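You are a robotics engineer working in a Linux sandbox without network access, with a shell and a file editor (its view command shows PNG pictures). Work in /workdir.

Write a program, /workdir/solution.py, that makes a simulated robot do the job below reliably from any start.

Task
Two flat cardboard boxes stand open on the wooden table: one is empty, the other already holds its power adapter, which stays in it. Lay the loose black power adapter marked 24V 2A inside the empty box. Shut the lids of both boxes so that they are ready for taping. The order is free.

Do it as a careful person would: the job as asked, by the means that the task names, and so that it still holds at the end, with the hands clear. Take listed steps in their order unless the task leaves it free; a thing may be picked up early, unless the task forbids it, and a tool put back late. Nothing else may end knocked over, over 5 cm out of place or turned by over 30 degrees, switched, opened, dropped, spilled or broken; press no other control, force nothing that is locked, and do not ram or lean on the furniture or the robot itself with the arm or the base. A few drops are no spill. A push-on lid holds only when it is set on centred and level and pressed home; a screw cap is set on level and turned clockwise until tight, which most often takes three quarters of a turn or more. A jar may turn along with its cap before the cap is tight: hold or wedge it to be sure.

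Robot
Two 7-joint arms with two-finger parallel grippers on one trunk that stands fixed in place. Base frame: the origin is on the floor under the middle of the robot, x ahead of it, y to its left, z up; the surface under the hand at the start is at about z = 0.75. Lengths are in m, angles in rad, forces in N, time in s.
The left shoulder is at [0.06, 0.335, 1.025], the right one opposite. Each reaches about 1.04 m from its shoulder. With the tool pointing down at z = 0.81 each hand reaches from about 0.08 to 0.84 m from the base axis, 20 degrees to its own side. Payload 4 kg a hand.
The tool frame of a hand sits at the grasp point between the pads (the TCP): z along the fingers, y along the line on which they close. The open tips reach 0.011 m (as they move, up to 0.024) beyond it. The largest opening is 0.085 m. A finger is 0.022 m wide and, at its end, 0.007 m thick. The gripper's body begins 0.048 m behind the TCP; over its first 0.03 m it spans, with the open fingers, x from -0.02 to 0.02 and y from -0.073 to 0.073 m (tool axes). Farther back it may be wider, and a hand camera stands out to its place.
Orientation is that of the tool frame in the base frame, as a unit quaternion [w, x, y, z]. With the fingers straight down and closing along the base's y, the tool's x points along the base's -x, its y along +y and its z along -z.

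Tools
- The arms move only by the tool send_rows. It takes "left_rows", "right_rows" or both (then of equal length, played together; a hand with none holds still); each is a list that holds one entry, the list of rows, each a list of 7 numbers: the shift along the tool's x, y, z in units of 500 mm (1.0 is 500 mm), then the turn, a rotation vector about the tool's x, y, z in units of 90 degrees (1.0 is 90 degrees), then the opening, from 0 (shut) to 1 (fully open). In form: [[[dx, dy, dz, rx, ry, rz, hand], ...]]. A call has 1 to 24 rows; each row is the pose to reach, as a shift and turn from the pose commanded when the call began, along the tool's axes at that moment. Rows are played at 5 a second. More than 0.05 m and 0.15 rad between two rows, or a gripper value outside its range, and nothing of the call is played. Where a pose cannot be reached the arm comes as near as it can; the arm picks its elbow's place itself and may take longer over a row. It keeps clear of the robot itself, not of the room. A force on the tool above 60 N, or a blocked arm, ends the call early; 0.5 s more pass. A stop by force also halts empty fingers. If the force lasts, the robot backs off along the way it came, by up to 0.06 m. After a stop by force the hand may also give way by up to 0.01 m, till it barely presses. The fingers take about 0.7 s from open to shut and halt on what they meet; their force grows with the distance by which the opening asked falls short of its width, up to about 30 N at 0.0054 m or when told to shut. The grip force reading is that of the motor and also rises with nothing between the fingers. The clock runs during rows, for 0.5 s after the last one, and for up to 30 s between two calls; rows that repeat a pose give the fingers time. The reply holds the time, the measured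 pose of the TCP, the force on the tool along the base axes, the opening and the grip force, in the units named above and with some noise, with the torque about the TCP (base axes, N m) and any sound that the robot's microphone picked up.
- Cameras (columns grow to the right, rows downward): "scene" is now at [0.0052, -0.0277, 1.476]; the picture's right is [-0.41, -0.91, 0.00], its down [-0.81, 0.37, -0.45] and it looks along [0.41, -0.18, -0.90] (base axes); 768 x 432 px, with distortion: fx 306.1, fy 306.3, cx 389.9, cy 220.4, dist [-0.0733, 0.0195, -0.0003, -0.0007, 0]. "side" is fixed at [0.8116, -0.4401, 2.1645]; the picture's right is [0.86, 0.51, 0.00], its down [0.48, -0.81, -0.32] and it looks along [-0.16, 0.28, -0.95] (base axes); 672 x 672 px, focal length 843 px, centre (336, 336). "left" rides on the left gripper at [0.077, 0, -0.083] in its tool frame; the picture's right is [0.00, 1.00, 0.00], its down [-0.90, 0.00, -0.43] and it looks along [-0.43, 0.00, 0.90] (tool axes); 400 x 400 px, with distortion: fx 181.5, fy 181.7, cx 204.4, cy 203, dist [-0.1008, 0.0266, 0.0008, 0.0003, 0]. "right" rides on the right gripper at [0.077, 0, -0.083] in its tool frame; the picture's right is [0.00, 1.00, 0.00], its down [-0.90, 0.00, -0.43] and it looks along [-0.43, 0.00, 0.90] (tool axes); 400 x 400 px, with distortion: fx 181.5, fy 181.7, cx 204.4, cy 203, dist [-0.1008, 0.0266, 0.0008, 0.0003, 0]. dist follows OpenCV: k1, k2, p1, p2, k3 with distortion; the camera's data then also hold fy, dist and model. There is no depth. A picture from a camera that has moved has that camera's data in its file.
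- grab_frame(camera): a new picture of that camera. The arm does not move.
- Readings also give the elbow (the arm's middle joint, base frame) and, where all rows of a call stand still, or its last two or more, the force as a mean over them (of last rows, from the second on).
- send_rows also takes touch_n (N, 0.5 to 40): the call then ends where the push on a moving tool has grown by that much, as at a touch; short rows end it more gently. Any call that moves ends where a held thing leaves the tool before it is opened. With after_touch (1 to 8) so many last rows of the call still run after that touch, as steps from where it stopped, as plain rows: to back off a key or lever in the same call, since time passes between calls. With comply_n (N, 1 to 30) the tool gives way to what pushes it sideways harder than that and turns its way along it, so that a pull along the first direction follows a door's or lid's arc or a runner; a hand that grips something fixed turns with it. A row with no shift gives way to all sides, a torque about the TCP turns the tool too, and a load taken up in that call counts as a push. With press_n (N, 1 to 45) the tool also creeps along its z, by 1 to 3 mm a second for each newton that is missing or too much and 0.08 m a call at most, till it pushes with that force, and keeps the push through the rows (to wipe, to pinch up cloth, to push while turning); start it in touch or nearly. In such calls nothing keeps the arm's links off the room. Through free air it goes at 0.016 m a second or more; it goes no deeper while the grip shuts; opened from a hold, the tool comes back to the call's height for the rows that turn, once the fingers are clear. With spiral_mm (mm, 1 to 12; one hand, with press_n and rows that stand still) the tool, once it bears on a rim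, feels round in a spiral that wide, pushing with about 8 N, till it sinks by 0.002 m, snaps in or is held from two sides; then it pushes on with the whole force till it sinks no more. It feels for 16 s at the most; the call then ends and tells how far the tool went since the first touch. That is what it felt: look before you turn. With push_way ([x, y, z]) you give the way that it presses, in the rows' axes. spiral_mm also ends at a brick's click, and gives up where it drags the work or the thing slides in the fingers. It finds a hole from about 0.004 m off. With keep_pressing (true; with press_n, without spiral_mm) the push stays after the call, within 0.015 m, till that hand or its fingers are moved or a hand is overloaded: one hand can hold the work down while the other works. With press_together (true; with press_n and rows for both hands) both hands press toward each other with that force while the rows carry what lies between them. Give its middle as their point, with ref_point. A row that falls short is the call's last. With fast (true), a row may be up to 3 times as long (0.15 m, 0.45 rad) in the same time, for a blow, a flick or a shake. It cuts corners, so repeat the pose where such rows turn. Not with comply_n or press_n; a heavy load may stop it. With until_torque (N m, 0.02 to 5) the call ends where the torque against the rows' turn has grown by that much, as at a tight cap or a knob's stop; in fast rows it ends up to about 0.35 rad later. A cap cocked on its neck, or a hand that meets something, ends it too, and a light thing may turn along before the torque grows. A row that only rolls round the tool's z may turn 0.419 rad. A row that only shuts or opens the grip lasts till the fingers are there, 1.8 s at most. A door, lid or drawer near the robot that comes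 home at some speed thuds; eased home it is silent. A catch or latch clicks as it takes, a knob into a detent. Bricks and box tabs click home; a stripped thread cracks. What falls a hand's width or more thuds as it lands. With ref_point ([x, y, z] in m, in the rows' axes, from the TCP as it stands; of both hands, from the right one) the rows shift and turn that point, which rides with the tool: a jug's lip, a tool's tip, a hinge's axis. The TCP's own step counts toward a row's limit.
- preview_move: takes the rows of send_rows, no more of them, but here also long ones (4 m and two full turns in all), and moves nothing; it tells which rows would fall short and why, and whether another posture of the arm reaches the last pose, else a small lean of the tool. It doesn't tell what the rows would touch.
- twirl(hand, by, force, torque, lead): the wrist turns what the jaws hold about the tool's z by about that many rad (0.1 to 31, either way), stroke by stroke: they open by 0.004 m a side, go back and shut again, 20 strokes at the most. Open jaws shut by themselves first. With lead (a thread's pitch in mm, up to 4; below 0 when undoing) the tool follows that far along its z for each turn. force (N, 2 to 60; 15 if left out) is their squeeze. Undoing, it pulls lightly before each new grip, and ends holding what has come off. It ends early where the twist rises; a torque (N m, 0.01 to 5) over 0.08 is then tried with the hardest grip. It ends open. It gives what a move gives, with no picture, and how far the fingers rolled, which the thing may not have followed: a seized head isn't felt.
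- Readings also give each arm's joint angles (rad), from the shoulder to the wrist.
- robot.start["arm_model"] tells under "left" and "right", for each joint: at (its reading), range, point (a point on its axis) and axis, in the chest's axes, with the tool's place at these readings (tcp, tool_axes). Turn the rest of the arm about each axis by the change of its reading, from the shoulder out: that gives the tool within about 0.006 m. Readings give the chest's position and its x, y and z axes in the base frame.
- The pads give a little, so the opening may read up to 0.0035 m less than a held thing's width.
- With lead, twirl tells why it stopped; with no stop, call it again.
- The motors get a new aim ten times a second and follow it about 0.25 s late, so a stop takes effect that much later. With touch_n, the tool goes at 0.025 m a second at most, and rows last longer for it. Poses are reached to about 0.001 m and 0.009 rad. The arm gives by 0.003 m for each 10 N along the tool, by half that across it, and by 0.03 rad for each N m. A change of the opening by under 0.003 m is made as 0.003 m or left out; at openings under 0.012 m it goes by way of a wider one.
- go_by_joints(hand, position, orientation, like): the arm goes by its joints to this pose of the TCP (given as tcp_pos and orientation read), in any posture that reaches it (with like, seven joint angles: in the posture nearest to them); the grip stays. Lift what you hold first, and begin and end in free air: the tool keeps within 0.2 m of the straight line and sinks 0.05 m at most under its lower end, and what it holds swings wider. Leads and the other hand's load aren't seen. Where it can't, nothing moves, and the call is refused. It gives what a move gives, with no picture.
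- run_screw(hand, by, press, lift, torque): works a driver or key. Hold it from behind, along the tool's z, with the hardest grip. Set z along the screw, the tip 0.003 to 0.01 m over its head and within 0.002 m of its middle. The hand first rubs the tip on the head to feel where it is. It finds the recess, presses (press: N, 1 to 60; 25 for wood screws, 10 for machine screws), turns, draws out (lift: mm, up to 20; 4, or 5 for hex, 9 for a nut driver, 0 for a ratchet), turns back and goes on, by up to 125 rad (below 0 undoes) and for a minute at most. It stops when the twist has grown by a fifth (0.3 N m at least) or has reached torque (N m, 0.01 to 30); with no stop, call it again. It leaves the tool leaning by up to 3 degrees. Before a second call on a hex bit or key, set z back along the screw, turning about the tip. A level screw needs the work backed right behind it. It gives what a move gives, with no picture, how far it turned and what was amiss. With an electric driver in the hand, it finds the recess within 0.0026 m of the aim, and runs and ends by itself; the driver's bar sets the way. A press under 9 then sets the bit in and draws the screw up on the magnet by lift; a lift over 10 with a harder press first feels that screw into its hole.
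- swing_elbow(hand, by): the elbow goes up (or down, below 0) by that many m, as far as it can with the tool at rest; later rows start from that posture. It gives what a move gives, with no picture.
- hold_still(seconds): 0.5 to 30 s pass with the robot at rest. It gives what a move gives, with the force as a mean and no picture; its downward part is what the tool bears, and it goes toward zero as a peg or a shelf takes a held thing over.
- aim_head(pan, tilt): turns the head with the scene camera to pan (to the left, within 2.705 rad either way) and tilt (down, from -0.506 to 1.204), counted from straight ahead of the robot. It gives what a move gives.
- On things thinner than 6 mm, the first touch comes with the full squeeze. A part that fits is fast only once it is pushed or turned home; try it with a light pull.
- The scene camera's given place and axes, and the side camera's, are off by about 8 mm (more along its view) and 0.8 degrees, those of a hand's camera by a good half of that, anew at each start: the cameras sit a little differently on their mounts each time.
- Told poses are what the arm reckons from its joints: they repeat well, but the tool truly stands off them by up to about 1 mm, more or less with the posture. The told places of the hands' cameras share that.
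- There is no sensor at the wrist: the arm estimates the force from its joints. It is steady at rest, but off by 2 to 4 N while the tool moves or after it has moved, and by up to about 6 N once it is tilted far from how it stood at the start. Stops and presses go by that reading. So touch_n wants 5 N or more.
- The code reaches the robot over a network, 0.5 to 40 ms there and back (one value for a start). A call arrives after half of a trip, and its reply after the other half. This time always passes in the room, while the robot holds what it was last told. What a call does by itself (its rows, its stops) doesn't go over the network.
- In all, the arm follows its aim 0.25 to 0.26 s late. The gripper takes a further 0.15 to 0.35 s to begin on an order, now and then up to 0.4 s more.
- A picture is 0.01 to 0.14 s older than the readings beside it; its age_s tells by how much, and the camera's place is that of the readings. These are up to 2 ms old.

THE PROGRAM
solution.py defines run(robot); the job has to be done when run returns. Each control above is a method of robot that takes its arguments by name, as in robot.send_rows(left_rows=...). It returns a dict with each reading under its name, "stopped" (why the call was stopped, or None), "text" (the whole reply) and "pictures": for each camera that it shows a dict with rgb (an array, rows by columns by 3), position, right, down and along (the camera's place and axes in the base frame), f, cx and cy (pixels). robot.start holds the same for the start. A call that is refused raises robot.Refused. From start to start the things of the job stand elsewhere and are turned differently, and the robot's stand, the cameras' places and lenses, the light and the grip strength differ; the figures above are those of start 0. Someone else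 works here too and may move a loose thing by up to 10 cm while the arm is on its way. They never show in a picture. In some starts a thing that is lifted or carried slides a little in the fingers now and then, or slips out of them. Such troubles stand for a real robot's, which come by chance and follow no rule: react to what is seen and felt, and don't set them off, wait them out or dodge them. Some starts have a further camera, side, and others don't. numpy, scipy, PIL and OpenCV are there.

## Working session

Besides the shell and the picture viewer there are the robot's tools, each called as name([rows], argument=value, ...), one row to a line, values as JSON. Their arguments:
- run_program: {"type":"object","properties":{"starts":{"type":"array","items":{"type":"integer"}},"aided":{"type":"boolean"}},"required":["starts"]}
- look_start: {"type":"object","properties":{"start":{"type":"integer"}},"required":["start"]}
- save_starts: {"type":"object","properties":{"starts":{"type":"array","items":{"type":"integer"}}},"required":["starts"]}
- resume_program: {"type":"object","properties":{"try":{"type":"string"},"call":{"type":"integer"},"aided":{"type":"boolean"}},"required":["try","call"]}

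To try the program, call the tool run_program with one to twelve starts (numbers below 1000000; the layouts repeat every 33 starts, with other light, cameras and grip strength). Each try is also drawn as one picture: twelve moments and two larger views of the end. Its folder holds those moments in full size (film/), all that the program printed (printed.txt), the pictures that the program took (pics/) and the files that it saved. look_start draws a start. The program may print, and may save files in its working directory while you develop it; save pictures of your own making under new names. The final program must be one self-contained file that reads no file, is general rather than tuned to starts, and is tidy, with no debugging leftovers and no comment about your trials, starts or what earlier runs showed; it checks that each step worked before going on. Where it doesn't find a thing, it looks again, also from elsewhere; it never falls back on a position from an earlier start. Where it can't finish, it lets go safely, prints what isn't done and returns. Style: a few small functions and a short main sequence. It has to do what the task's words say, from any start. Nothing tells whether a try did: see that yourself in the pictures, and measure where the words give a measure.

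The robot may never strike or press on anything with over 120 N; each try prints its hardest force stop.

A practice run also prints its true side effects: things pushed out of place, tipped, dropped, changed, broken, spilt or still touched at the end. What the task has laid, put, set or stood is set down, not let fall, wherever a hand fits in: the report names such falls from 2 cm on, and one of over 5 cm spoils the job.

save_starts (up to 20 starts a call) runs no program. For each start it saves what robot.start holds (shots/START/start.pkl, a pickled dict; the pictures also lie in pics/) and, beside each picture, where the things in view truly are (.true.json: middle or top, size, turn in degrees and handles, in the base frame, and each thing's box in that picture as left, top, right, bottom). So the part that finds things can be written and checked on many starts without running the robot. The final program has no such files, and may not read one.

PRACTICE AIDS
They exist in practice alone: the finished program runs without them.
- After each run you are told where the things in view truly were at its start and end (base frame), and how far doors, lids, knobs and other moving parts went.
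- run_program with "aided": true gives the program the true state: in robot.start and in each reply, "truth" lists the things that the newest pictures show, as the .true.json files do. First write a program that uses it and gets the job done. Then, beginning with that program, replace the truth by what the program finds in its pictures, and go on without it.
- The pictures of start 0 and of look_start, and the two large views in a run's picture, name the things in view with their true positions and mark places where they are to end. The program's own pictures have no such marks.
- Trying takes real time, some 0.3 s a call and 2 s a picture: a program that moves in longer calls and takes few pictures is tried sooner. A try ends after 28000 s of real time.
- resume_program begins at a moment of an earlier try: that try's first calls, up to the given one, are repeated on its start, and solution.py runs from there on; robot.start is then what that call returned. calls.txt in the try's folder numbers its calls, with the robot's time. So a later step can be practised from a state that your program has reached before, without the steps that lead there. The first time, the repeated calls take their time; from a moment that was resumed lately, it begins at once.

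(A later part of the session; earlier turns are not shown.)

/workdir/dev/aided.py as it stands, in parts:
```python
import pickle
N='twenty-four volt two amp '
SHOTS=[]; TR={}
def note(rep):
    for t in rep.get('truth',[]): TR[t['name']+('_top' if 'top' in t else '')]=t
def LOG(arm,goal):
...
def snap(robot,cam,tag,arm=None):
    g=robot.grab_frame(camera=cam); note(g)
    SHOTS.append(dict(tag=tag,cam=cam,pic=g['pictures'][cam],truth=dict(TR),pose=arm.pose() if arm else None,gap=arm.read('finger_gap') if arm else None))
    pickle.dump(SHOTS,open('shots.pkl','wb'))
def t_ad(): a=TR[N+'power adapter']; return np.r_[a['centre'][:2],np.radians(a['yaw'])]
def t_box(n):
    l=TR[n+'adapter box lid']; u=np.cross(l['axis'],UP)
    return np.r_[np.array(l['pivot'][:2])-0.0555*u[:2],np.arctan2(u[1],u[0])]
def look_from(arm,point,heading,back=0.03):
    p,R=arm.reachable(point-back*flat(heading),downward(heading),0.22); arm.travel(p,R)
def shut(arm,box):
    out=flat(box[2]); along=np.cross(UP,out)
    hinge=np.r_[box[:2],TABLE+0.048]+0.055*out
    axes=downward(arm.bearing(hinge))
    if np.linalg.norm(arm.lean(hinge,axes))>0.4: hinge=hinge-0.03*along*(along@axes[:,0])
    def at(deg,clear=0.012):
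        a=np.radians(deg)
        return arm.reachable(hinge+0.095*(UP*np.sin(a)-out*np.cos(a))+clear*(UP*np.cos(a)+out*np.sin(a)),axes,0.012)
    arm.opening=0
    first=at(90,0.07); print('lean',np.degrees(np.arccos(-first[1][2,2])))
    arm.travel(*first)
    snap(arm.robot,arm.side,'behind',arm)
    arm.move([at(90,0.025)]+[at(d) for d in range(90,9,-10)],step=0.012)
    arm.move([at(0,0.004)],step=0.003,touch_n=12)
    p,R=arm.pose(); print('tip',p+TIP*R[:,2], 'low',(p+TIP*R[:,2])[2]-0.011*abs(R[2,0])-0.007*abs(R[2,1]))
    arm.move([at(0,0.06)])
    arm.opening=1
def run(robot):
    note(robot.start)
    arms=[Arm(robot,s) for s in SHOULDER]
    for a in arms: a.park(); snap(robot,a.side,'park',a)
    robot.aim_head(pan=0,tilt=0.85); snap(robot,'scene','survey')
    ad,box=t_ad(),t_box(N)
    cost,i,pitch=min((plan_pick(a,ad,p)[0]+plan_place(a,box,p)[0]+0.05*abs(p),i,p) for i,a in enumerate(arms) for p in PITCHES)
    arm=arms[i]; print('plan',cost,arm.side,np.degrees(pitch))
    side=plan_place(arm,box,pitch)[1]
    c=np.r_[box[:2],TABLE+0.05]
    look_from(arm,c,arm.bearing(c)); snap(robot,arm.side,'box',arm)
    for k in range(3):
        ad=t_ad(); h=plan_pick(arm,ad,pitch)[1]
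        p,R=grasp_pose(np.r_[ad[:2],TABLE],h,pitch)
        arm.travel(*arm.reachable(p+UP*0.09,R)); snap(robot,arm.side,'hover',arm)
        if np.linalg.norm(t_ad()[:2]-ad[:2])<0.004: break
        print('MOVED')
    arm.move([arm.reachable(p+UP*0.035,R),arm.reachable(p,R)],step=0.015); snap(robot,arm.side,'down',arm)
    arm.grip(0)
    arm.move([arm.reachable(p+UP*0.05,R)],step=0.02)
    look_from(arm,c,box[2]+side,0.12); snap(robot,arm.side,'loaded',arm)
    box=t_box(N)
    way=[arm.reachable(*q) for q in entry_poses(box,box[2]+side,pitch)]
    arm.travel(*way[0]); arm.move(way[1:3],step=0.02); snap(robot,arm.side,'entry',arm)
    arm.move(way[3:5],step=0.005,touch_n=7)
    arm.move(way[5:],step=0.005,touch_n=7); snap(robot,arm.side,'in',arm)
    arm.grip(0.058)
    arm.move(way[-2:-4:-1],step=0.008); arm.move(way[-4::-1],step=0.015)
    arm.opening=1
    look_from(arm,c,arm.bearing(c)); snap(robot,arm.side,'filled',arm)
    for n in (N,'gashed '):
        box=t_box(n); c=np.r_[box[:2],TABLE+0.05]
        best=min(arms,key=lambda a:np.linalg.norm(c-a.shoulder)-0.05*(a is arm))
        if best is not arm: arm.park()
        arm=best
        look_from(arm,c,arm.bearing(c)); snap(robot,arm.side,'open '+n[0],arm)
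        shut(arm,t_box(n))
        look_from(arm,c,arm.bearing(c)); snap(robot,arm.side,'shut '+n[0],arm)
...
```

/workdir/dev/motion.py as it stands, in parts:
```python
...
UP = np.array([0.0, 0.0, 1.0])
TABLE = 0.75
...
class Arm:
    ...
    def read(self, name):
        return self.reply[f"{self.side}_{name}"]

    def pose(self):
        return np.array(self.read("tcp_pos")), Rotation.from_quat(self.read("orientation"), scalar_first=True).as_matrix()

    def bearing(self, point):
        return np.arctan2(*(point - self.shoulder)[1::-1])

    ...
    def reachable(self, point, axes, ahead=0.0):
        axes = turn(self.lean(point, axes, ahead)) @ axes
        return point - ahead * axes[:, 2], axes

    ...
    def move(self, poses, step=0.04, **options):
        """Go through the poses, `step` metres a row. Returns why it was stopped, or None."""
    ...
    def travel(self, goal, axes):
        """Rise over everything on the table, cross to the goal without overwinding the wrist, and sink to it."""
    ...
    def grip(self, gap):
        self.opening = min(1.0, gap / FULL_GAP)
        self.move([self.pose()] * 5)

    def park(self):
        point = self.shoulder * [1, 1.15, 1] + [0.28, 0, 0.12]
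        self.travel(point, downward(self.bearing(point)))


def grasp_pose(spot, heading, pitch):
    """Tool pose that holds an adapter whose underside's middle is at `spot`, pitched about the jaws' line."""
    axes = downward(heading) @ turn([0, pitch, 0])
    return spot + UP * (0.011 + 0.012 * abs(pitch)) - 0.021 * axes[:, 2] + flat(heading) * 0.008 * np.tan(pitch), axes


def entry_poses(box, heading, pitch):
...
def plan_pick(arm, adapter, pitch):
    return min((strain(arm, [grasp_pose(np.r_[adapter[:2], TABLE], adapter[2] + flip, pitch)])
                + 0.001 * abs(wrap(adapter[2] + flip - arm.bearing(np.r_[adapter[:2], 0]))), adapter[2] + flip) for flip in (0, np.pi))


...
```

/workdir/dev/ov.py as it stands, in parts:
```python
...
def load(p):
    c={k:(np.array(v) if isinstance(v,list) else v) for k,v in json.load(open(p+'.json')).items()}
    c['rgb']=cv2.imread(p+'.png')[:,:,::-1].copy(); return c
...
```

```bash
cd /workdir; ls runs; cat runs/*_start18/printed.txt
```

```text
002_start16
003_start12
004_start12
005_start12
005_start18
005_start8
  t5.4 l [0.362 0.332 1.128] err 0mm 0d elb 1.45 q7 0.8 F[1.3, -1.2, 1.4] gap 0.0852 | ad [0.838, -0.163, 0.765] 179.0 0 box [0.566, 0.073, 0.753] -58.0 lids 95.0 95.0  
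  t7.9 l [0.34  0.385 1.145] err 0mm 0d elb 1.44 q7 0.1 F[1.1, -0.6, 1.7] gap 0.0852 | ad [0.838, -0.163, 0.765] 179.0 0 box [0.566, 0.073, 0.753] -58.0 lids 95.0 95.0  
  t13.3 r [ 0.338 -0.414  1.13 ] err 1mm 0d elb 1.45 q7 -0.4 F[1.0, -2.5, -0.5] gap 0.0852 | ad [0.838, -0.163, 0.765] 179.0 0 box [0.566, 0.073, 0.753] -58.0 lids 95.0 95.0  
  t15.1 r [ 0.34  -0.386  1.145] err 0mm 0d elb 1.44 q7 0.0 F[0.8, -0.8, -1.5] gap 0.0852 | ad [0.838, -0.163, 0.765] 179.0 0 box [0.566, 0.073, 0.753] -58.0 lids 95.0 95.0  
plan 0.017809014816425963 right 20.0
  t20.4 r [0.543 0.054 1.02 ] err 1mm 0d elb 1.31 q7 -0.1 F[1.0, 0.5, 0.4] gap 0.0852 | ad [0.838, -0.163, 0.765] 179.0 0 box [0.566, 0.073, 0.753] -58.0 lids 95.0 95.0  
  t24.1 r [ 0.834 -0.163  0.875] err 1mm 0d elb 1.21 q7 -0.3 F[0.5, -0.2, -1.3] gap 0.0852 | ad [0.838, -0.163, 0.765] 179.0 0 box [0.566, 0.073, 0.753] -58.0 lids 95.0 95.0  
  t26.1 r [ 0.833 -0.163  0.784] err 1mm 0d elb 1.18 q7 -0.4 F[-0.2, -1.1, -0.5] gap 0.0852 | ad [0.838, -0.163, 0.765] 179.0 0 box [0.566, 0.073, 0.753] -58.0 lids 95.0 95.0  
  t28.5 r [ 0.833 -0.163  0.785] err 0mm 0d elb 1.18 q7 -0.4 F[-0.3, -0.9, 0.2] gap 0.052 | ad [0.838, -0.163, 0.766] 179.0 0 box [0.566, 0.073, 0.753] -58.0 lids 95.0 95.0  
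  t30.4 r [ 0.834 -0.163  0.836] err 1mm 0d elb 1.19 q7 -0.4 F[0.5, -0.8, -2.6] gap 0.052 | ad [0.839, -0.163, 0.816] 179.0 1 box [0.566, 0.073, 0.753] -58.0 lids 95.0 95.0  
  t35.1 r [0.465 0.011 1.019] err 2mm 0d elb 1.38 q7 -0.3 F[0.5, -1.2, -3.5] gap 0.052 | ad [0.463, 0.01, 0.999] -148.0 20 box [0.566, 0.073, 0.753] -58.0 lids 95.0 95.0  
  t36.9 r [0.555 0.083 0.958] err 1mm 0d elb 1.36 q7 -0.5 F[0.6, -1.0, -2.7] gap 0.052 | ad [0.561, 0.084, 0.932] -148.0 6 box [0.566, 0.073, 0.753] -58.0 lids 95.0 95.0  
  t38.8 r [0.555 0.084 0.862] err 1mm 0d elb 1.32 q7 -0.6 F[1.7, -0.2, -5.4] gap 0.052 | ad [0.562, 0.083, 0.836] -148.0 11 box [0.566, 0.073, 0.753] -58.0 lids 95.0 95.0  
  t41.6 r [0.559 0.078 0.812] err 0mm 0d elb 1.30 q7 -0.7 F[1.0, 1.8, -2.7] gap 0.052 | ad [0.566, 0.076, 0.787] -148.0 10 box [0.566, 0.073, 0.753] -58.0 lids 95.0 95.0  
  t43.5 r [0.559 0.076 0.797] err 6mm 0d elb 1.30 q7 -0.6 F[-0.1, 0.1, -2.8] gap 0.052 | ad [0.565, 0.077, 0.771] -148.0 6 box [0.566, 0.073, 0.753] -58.0 lids 95.0 95.0  stopped in row 5 (right hand): the force on the tool changed by as much as was asked; the commanded pose now lies on the row's line, as far along as t
  t45.5 r [0.559 0.076 0.797] err 0mm 1d elb 1.30 q7 -0.7 F[-1.1, 0.3, -0.5] gap 0.0584 | ad [0.565, 0.077, 0.768] -148.0 0 box [0.566, 0.073, 0.753] -58.0 lids 95.0 95.0  
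  t47.0 r [0.556 0.084 0.832] err 1mm 0d elb 1.31 q7 -0.7 F[0.2, 0.4, -1.4] gap 0.0584 | ad [0.565, 0.077, 0.768] -148.0 0 box [0.566, 0.073, 0.753] -58.0 lids 95.0 95.0  
  t49.8 r [0.554 0.082 0.958] err 1mm 1d elb 1.36 q7 -0.5 F[-0.7, -0.8, -1.9] gap 0.0584 | ad [0.565, 0.077, 0.768] -148.0 0 box [0.566, 0.073, 0.753] -58.0 lids 95.0 95.0  
  t51.4 r [0.544 0.054 1.019] err 1mm 1d elb 1.31 q7 -0.0 F[-0.6, -0.5, -0.1] gap 0.0852 | ad [0.565, 0.077, 0.768] -148.0 0 box [0.566, 0.073, 0.753] -58.0 lids 95.0 95.0  
  t55.4 r [ 0.341 -0.386  1.148] err 3mm 1d elb 1.44 q7 0.0 F[0.0, -0.3, -0.5] gap 0.0852 | ad [0.565, 0.077, 0.768] -148.0 0 box [0.566, 0.073, 0.753] -58.0 lids 95.0 95.0  
  t58.7 l [0.54  0.086 1.02 ] err 1mm 0d elb 1.34 q7 -0.4 F[1.9, 0.9, 0.5] gap 0.0852 | ad [0.565, 0.077, 0.768] -148.0 0 box [0.566, 0.073, 0.753] -58.0 lids 95.0 95.0  
lean 0.0
  t61.7 l [ 0.632 -0.034  0.906] err 2mm 0d elb 1.21 q7 -0.3 F[1.1, 0.8, 1.8] gap 0.0 | ad [0.565, 0.077, 0.768] -148.0 0 box [0.566, 0.073, 0.753] -58.0 lids 95.0 95.0  
  t66.7 l [0.548 0.106 0.837] err 2mm 0d elb 1.29 q7 -0.4 F[0.8, -0.3, 0.4] gap 0.0 | ad [0.565, 0.077, 0.768] -148.0 0 box [0.566, 0.073, 0.753] -58.0 lids 7.3 95.0  
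  t68.9 l [0.546 0.107 0.824] err 10mm 0d elb 1.28 q7 -0.5 F[-0.2, 0.6, 3.0] gap 0.0 | ad [0.565, 0.077, 0.768] -148.0 0 box [0.566, 0.073, 0.753] -58.0 lids -0.0 95.0 click stopped in row 8 (left hand): the force on the tool changed by as much as was asked; the commanded pose now lies on the row's line, as far along as th
tip [0.54641243 0.10674636 0.79960005] low 0.7995808305623262
  t69.9 l [0.546 0.107 0.87 ] err 0mm 0d elb 1.30 q7 -0.4 F[0.9, 0.5, 0.6] gap 0.0 | ad [0.565, 0.077, 0.768] -148.0 0 box [0.566, 0.073, 0.753] -58.0 lids -0.0 95.0  
  t71.8 l [0.54  0.088 1.02 ] err 1mm 0d elb 1.34 q7 -0.4 F[0.9, 0.0, 0.5] gap 0.0852 | ad [0.565, 0.077, 0.768] -148.0 0 box [0.566, 0.073, 0.753] -58.0 lids -0.0 95.0  
  t74.6 l [0.824 0.127 1.002] err 2mm 0d elb 1.23 q7 -0.2 F[0.1, 0.0, -1.4] gap 0.0852 | ad [0.565, 0.077, 0.768] -148.0 0 box [0.566, 0.073, 0.753] -58.0 lids -0.0 95.0  
lean 39.82317140676787
  t77.8 l [ 0.895 -0.027  0.904] err 2mm 0d elb 1.15 q7 -0.3 F[1.2, -1.6, -0.9] gap 0.0 | ad [0.565, 0.077, 0.768] -148.0 0 box [0.566, 0.073, 0.753] -58.0 lids -0.0 95.0  
  t82.8 l [0.902 0.133 0.836] err 1mm 0d elb 1.13 q7 -0.1 F[0.4, -2.1, -1.0] gap 0.0 | ad [0.565, 0.077, 0.768] -148.0 0 box [0.566, 0.073, 0.753] -58.0 lids -0.0 0.1 click 
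  t85.0 l [0.902 0.135 0.826] err 13mm 0d elb 1.12 q7 -0.1 F[-0.3, 0.0, 2.2] gap 0.0 | ad [0.565, 0.077, 0.768] -148.0 0 box [0.566, 0.073, 0.753] -58.0 lids -0.0 -0.0  stopped in row 8 (left hand): the force on the tool changed by as much as was asked; the commanded pose now lies on the row's line, as far along as th
tip [0.91374786 0.13255198 0.80486494] low 0.7992748263156527
  t85.9 l [0.902 0.137 0.868] err 1mm 1d elb 1.14 q7 -0.1 F[0.1, -0.4, -2.1] gap 0.0 | ad [0.565, 0.077, 0.768] -148.0 0 box [0.566, 0.073, 0.753] -58.0 lids -0.0 -0.0  
  t87.8 l [0.823 0.126 1.003] err 1mm 1d elb 1.23 q7 -0.1 F[0.7, 0.5, 0.9] gap 0.0852 | ad [0.565, 0.077, 0.768] -148.0 0 box [0.566, 0.073, 0.753] -58.0 lids -0.0 -0.0  
  t92.2 l [0.339 0.382 1.147] err 4mm 0d elb 1.44 q7 0.1 F[-0.3, -0.5, 2.0] gap 0.0852 | ad [0.565, 0.077, 0.768] -148.0 0 box [0.566, 0.073, 0.753] -58.0 lids -0.0 -0.0  
```

```bash
cd /workdir; sed -n 5,19p runs/005_start8/printed.txt | cut -c1-330; echo; sed -n 5,20p runs/005_start12/printed.txt | cut -c1-200; ls runs/005_start8
cat > dev/sheet.py <<'E'
import sys,pickle,cv2,numpy as np
S=pickle.load(open(sys.argv[1]+'/shots.pkl','rb'))
ims=[]
for s in S:
    if s['cam']=='scene': continue
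    im=(255*(s['pic']['rgb'][:,:,::-1]/255.)**.7).astype(np.uint8); cv2.putText(im,s['tag']+' '+s['cam'],(5,15),0,.5,(255,255,255)); ims.append(im)
while len(ims)%4: ims.append(ims[0]*0)
cv2.imwrite('/tmp/a.png',np.vstack([np.hstack(ims[i:i+4]) for i in range(0,len(ims),4)]))
E
python3 dev/sheet.py runs/005_start18
```

```text
plan 0.027721232316510212 right 29.999999999999996
  t20.6 r [ 0.658 -0.029  1.019] err 3mm 0d elb 1.26 q7 -0.0 F[-1.3, -0.9, 0.6] gap 0.0851 | ad [0.611, -0.274, 0.765] 155.0 0 box [0.694, -0.007, 0.753] 174.0 lids 95.0 95.0  
  t24.2 r [ 0.605 -0.271  0.875] err 1mm 0d elb 1.38 q7 -1.2 F[-1.7, 1.1, 0.2] gap 0.0851 | ad [0.611, -0.274, 0.765] 155.0 0 box [0.694, -0.007, 0.753] 174.0 lids 95.0 95.0  
  t26.2 r [ 0.606 -0.271  0.786] err 1mm 0d elb 1.32 q7 -1.4 F[-1.7, 1.0, -0.6] gap 0.0851 | ad [0.611, -0.274, 0.765] 155.0 0 box [0.694, -0.007, 0.753] 174.0 lids 95.0 95.0  
  t28.4 r [ 0.606 -0.272  0.786] err 1mm 0d elb 1.32 q7 -1.4 F[-1.4, -0.2, -0.8] gap 0.0521 | ad [0.611, -0.274, 0.766] 155.0 0 box [0.694, -0.007, 0.753] 174.0 lids 95.0 95.0  
  t29.8 r [ 0.606 -0.272  0.836] err 1mm 0d elb 1.36 q7 -1.3 F[-0.9, 0.9, -0.8] gap 0.041 | ad [0.611, -0.271, 0.765] 152.0 0 box [0.694, -0.007, 0.753] 174.0 lids 95.0 95.0  stopped in row 3 (right hand): the held thing left the tool; the commanded pose is now the measured one
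  t35.0 r [ 0.68  -0.127  1.021] err 1mm 0d elb 1.27 q7 1.1 F[-0.5, -0.2, -1.0] gap 0.0 | ad [0.611, -0.271, 0.765] 152.0 0 box [0.694, -0.007, 0.753] 174.0 lids 95.0 95.0  
  t37.5 r [ 0.708 -0.017  0.958] err 2mm 0d elb 1.22 q7 1.1 F[-2.1, -0.5, -0.8] gap 0.0 | ad [0.611, -0.271, 0.765] 152.0 0 box [0.694, -0.007, 0.753] 174.0 lids 95.0 95.0  
  t39.1 r [ 0.71  -0.014  0.864] err 1mm 0d elb 1.16 q7 1.1 F[-1.2, -2.0, -0.2] gap 0.0 | ad [0.611, -0.271, 0.765] 152.0 0 box [0.694, -0.007, 0.753] 174.0 lids 95.0 95.0  
  t42.1 r [ 0.702 -0.014  0.813] err 0mm 0d elb 1.15 q7 1.1 F[-1.4, -2.4, -1.5] gap 0.0 | ad [0.611, -0.271, 0.765] 152.0 0 box [0.694, -0.007, 0.753] 174.0 lids 95.0 95.0  
  t43.6 r [ 0.699 -0.014  0.791] err 1mm 0d elb 1.16 q7 1.2 F[-2.0, -1.8, -0.7] gap 0.0 | ad [0.611, -0.271, 0.765] 152.0 0 box [0.694, -0.007, 0.753] 174.0 lids 95.0 95.0  
  t46.0 r [ 0.699 -0.014  0.791] err 0mm 0d elb 1.16 q7 1.2 F[-2.1, -1.7, -0.5] gap 0.0585 | ad [0.611, -0.271, 0.765] 152.0 0 box [0.694, -0.007, 0.753] 174.0 lids 95.0 95.0  
  t47.7 r [ 0.709 -0.014  0.833] err 1mm 0d elb 1.13 q7 1.1 F[-1.3, -0.4, -1.6] gap 0.0585 | ad [0.611, -0.271, 0.765] 152.0 0 box [0.694, -0.007, 0.753] 174.0 lids 95.0 95.0  
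  t50.3 r [ 0.707 -0.015  0.958] err 1mm 0d elb 1.22 q7 1.1 F[-1.9, -1.4, -1.1] gap 0.0585 | ad [0.611, -0.271, 0.765] 152.0 0 box [0.694, -0.007, 0.753] 174.0 lids 95.0 95.0  
  t53.6 r [ 0.656 -0.027  1.019] err 0mm 0d elb 1.27 q7 -0.1 F[-0.7, -1.0, 1.0] gap 0.0851 | ad [0.611, -0.271, 0.765] 152.0 0 box [0.694, -0.007, 0.753] 174.0 lids 95.0 95.0  

plan 0.0016185484919145356 right 0.0
  t19.9 r [ 0.447 -0.015  1.018] err 2mm 0d elb 1.39 q7 -0.2 F[0.3, 2.1, 1.6] gap 0.0851 | ad [0.59, -0.318, 0.765] 139.0 0 box [0.471, 0.005, 0.753] -1.0 lids 95.0 95.0  
  t25.3 r [ 0.591 -0.318  0.874] err 2mm 0d elb 1.35 q7 -0.8 F[2.2, 0.9, 0.9] gap 0.0851 | ad [0.59, -0.318, 0.765] 139.0 0 box [0.471, 0.005, 0.753] -1.0 lids 95.0 95.0  
  t27.2 r [ 0.59  -0.318  0.782] err 0mm 0d elb 1.31 q7 -0.8 F[1.3, 0.8, 2.4] gap 0.0851 | ad [0.59, -0.318, 0.765] 139.0 0 box [0.471, 0.005, 0.753] -1.0 lids 95.0 95.0  
  t29.3 r [ 0.589 -0.318  0.781] err 1mm 0d elb 1.31 q7 -0.8 F[0.3, 1.4, 0.4] gap 0.052 | ad [0.59, -0.318, 0.766] 139.0 0 box [0.471, 0.005, 0.753] -1.0 lids 95.0 95.0  
  t30.4 r [ 0.59  -0.318  0.832] err 0mm 0d elb 1.34 q7 -0.8 F[1.2, 1.8, -0.9] gap 0.052 | ad [0.59, -0.318, 0.817] 140.0 0 box [0.471, 0.005, 0.753] -1.0 lids 95.0 95.0  
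  t35.7 r [ 0.476 -0.125  1.017] err 1mm 0d elb 1.40 q7 0.7 F[0.5, 0.1, -2.2] gap 0.052 | ad [0.477, -0.124, 1.002] -96.0 0 box [0.471, 0.005, 0.753] -1.0 lids 95.0 95.0  
  t36.6 r [ 0.47  -0.115  1.02 ] err 1mm 0d elb 1.40 q7 0.8 F[2.8, -1.1, -2.8] gap 0.052 | ad [0.47, -0.114, 1.004] -90.0 0 box [0.471, 0.005, 0.753] -1.0 lids 95.0 95.0  
  t38.4 r [0.458 0.005 0.956] err 1mm 0d elb 1.37 q7 0.5 F[2.3, 0.3, -0.6] gap 0.052 | ad [0.459, 0.006, 0.94] -90.0 6 box [0.471, 0.005, 0.753] -1.0 lids 95.0 95.0  
  t40.1 r [0.455 0.005 0.86 ] err 0mm 0d elb 1.36 q7 0.3 F[1.8, 0.7, -1.6] gap 0.052 | ad [0.458, 0.006, 0.844] -90.0 11 box [0.471, 0.005, 0.753] -1.0 lids 95.0 95.0  
  t43.0 r [0.464 0.004 0.809] err 1mm 0d elb 1.33 q7 0.2 F[1.1, 0.9, -1.4] gap 0.052 | ad [0.467, 0.005, 0.794] -90.0 10 box [0.471, 0.005, 0.753] -1.0 lids 95.0 95.0  
  t44.5 r [0.466 0.004 0.787] err 1mm 0d elb 1.31 q7 0.3 F[2.3, 1.6, -1.7] gap 0.052 | ad [0.468, 0.005, 0.772] -90.0 6 box [0.471, 0.005, 0.753] -1.0 lids 95.0 95.0  
  t46.5 r [0.466 0.004 0.788] err 1mm 0d elb 1.31 q7 0.3 F[2.1, 0.1, 0.8] gap 0.0583 | ad [0.468, 0.005, 0.768] -90.0 0 box [0.471, 0.005, 0.753] -1.0 lids 95.0 95.0  
  t48.2 r [0.458 0.005 0.829] err 0mm 0d elb 1.35 q7 0.2 F[1.0, -0.2, 1.3] gap 0.0583 | ad [0.468, 0.005, 0.768] -90.0 0 box [0.471, 0.005, 0.753] -1.0 lids 95.0 95.0  
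  t50.9 r [0.458 0.005 0.956] err 1mm 0d elb 1.38 q7 0.5 F[2.4, 1.2, 0.1] gap 0.0583 | ad [0.468, 0.005, 0.768] -90.0 0 box [0.471, 0.005, 0.753] -1.0 lids 95.0 95.0  
  t53.4 r [ 0.448 -0.014  1.02 ] err 1mm 0d elb 1.39 q7 -0.2 F[0.6, 2.5, 1.2] gap 0.0851 | ad [0.468, 0.005, 0.768] -90.0 0 box [0.471, 0.005, 0.753] -1.0 lids 95.0 95.0  
calls.txt
film
film.png
pics
printed.txt
shots.pkl
solution.py
```

View /tmp/a.png

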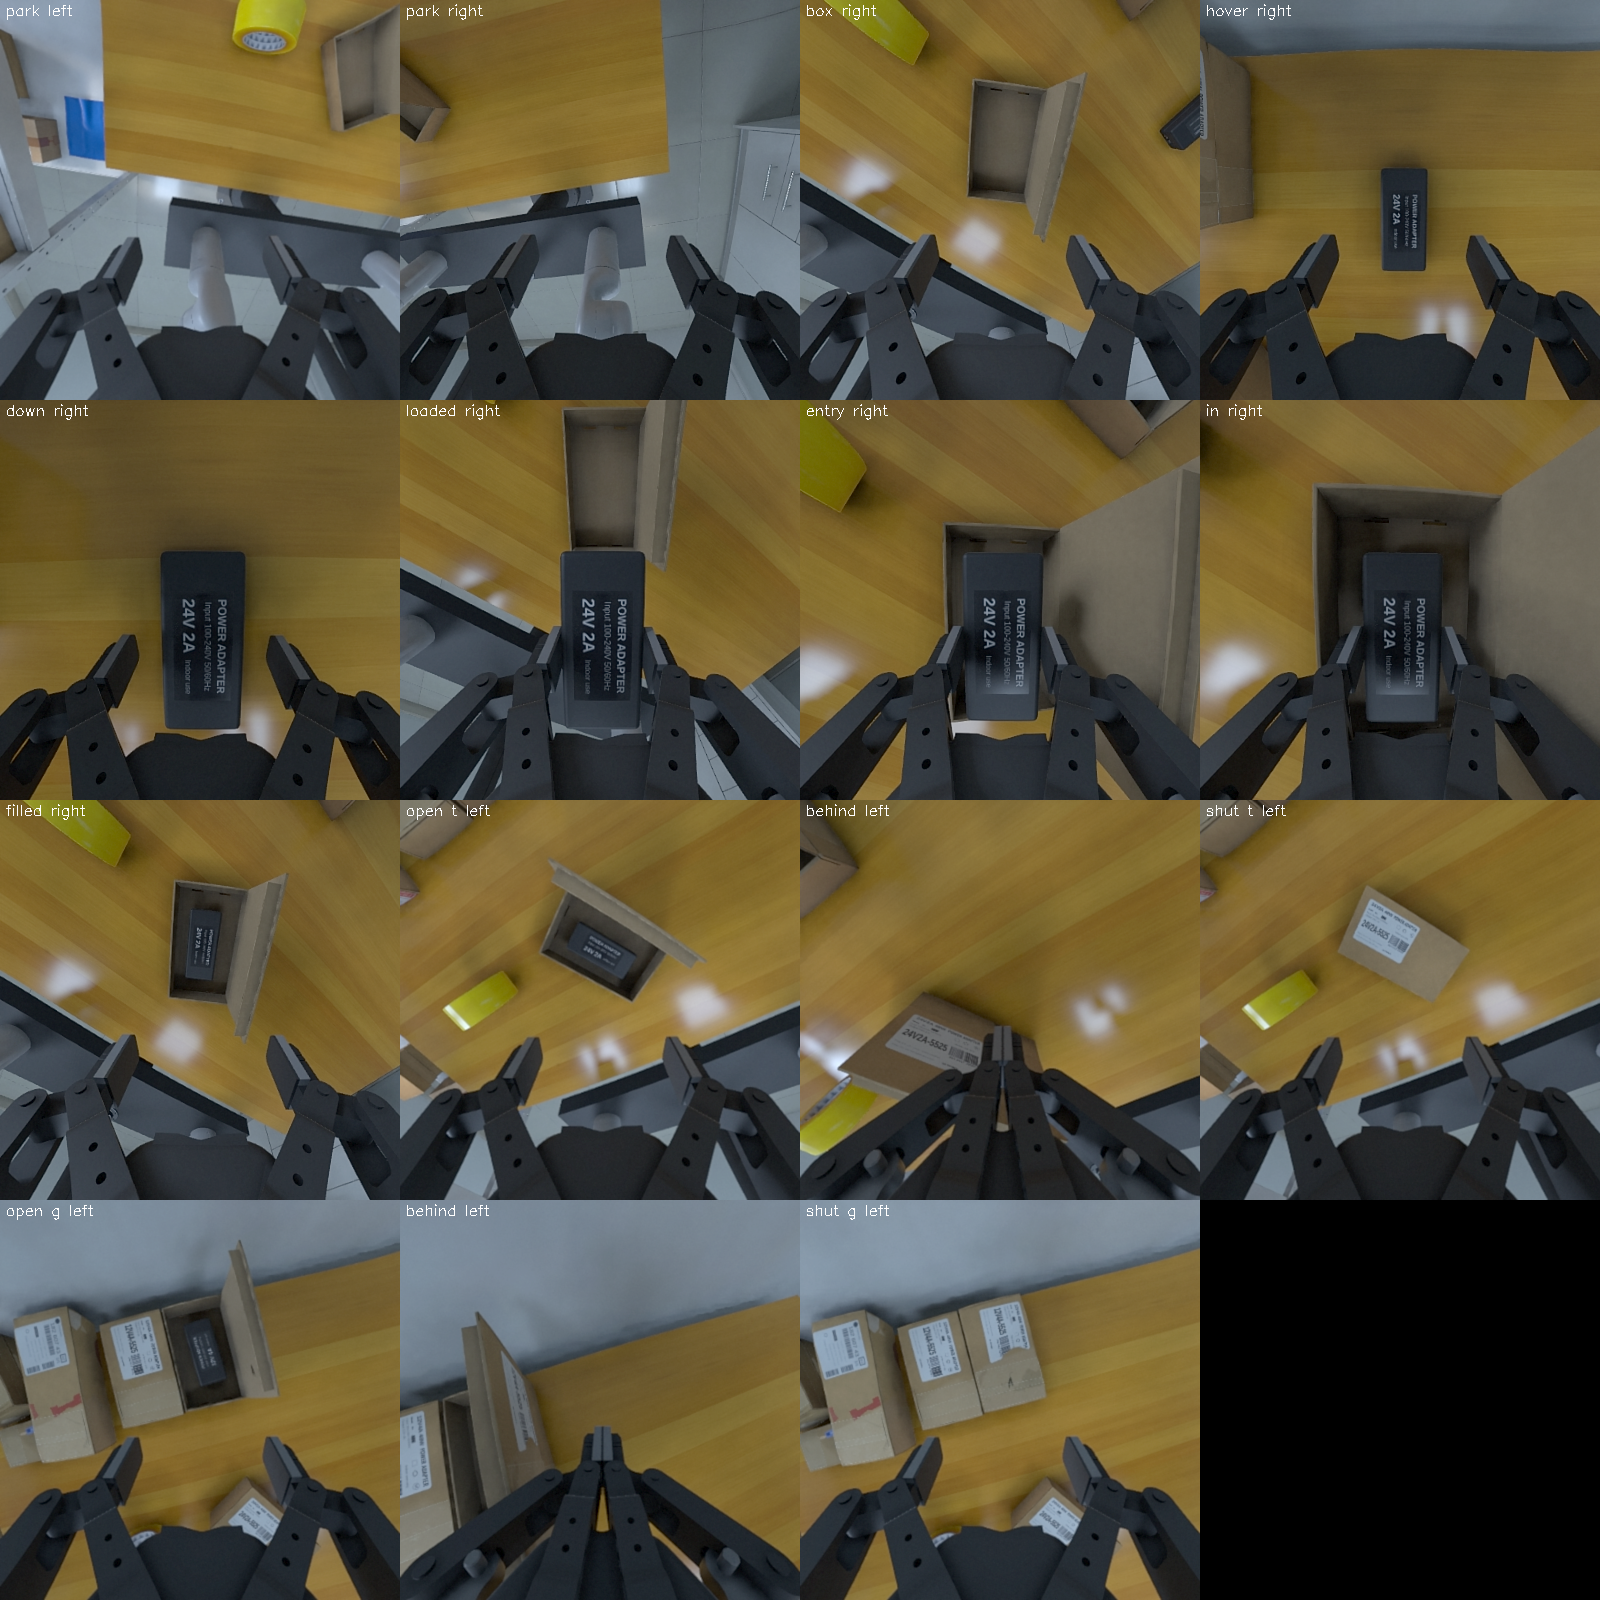

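```bash
cd /workdir; python3 - <<'E'
s=open('dev/aided.py').read()
s=s.replace("import pickle\n","import pickle\n_f=open('log.txt','w')\ndef print(*a): _f.write(' '.join(map(str,a))+'\\n'); _f.flush()\n")
a=s.index("    for k in range(3):\n        ad=t_ad()"); b=s.index("    look_from(arm,c,arm.bearing(c)); snap(robot,arm.side,'filled',arm)")
new='''    def lost():
        if arm.read('finger_gap')>0.047 and 'left the tool' not in (arm.reply['stopped'] or ''): return False
        print('LOST'); arm.move([arm.pose()]*3); snap(robot,arm.side,'lost',arm); arm.park(); arm.grip(1); snap(robot,'scene','lostscene'); return True
    for attempt in range(3):
        for k in range(3):
            ad=t_ad(); h=plan_pick(arm,ad,pitch)[1]
            p,R=grasp_pose(np.r_[ad[:2],TABLE],h,pitch)
            if k==0: look_from(arm,p,h); snap(robot,arm.side,'adapter',arm)
            arm.move([arm.reachable(p+UP*0.09,R)]); snap(robot,arm.side,'hover',arm)
            if np.linalg.norm(t_ad()[:2]-ad[:2])<0.004: break
            print('MOVED')
        arm.move([arm.reachable(p+UP*0.035,R),arm.reachable(p,R)],step=0.015); snap(robot,arm.side,'down',arm)
        arm.grip(0)
        arm.move([arm.reachable(p+UP*0.05,R)],step=0.02)
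        if lost(): continue
        look_from(arm,c,box[2]+side,0.12)
        if lost(): continue
        snap(robot,arm.side,'loaded',arm)
        box=t_box(N)
        way=[arm.reachable(*q) for q in entry_poses(box,box[2]+side,pitch)]
        arm.travel(*way[0])
        if lost(): continue
        arm.move(way[1:3],step=0.02)
        if lost(): continue
        snap(robot,arm.side,'entry',arm)
        arm.move(way[3:5],step=0.005,touch_n=7)
        arm.move(way[5:],step=0.005,touch_n=7)
        arm.grip(0.058)
        arm.move(way[-2:-4:-1],step=0.008); arm.move(way[-4::-1],step=0.015)
        break
    arm.opening=1
'''
s=s[:a]+new+s[b:]
s=s.replace("    snap(arm.robot,arm.side,'behind',arm)\n","").replace("a.park(); snap(robot,a.side,'park',a)","a.park()")
s=s.replace("    note(robot.start)\n","    note(robot.start); pickle.dump(dict(robot.start),open('start.pkl','wb'))\n")
open('dev/aided.py','w').write(s)
E
cat dev/motion.py dev/aided.py > solution.py
```

```text
(no output)
```

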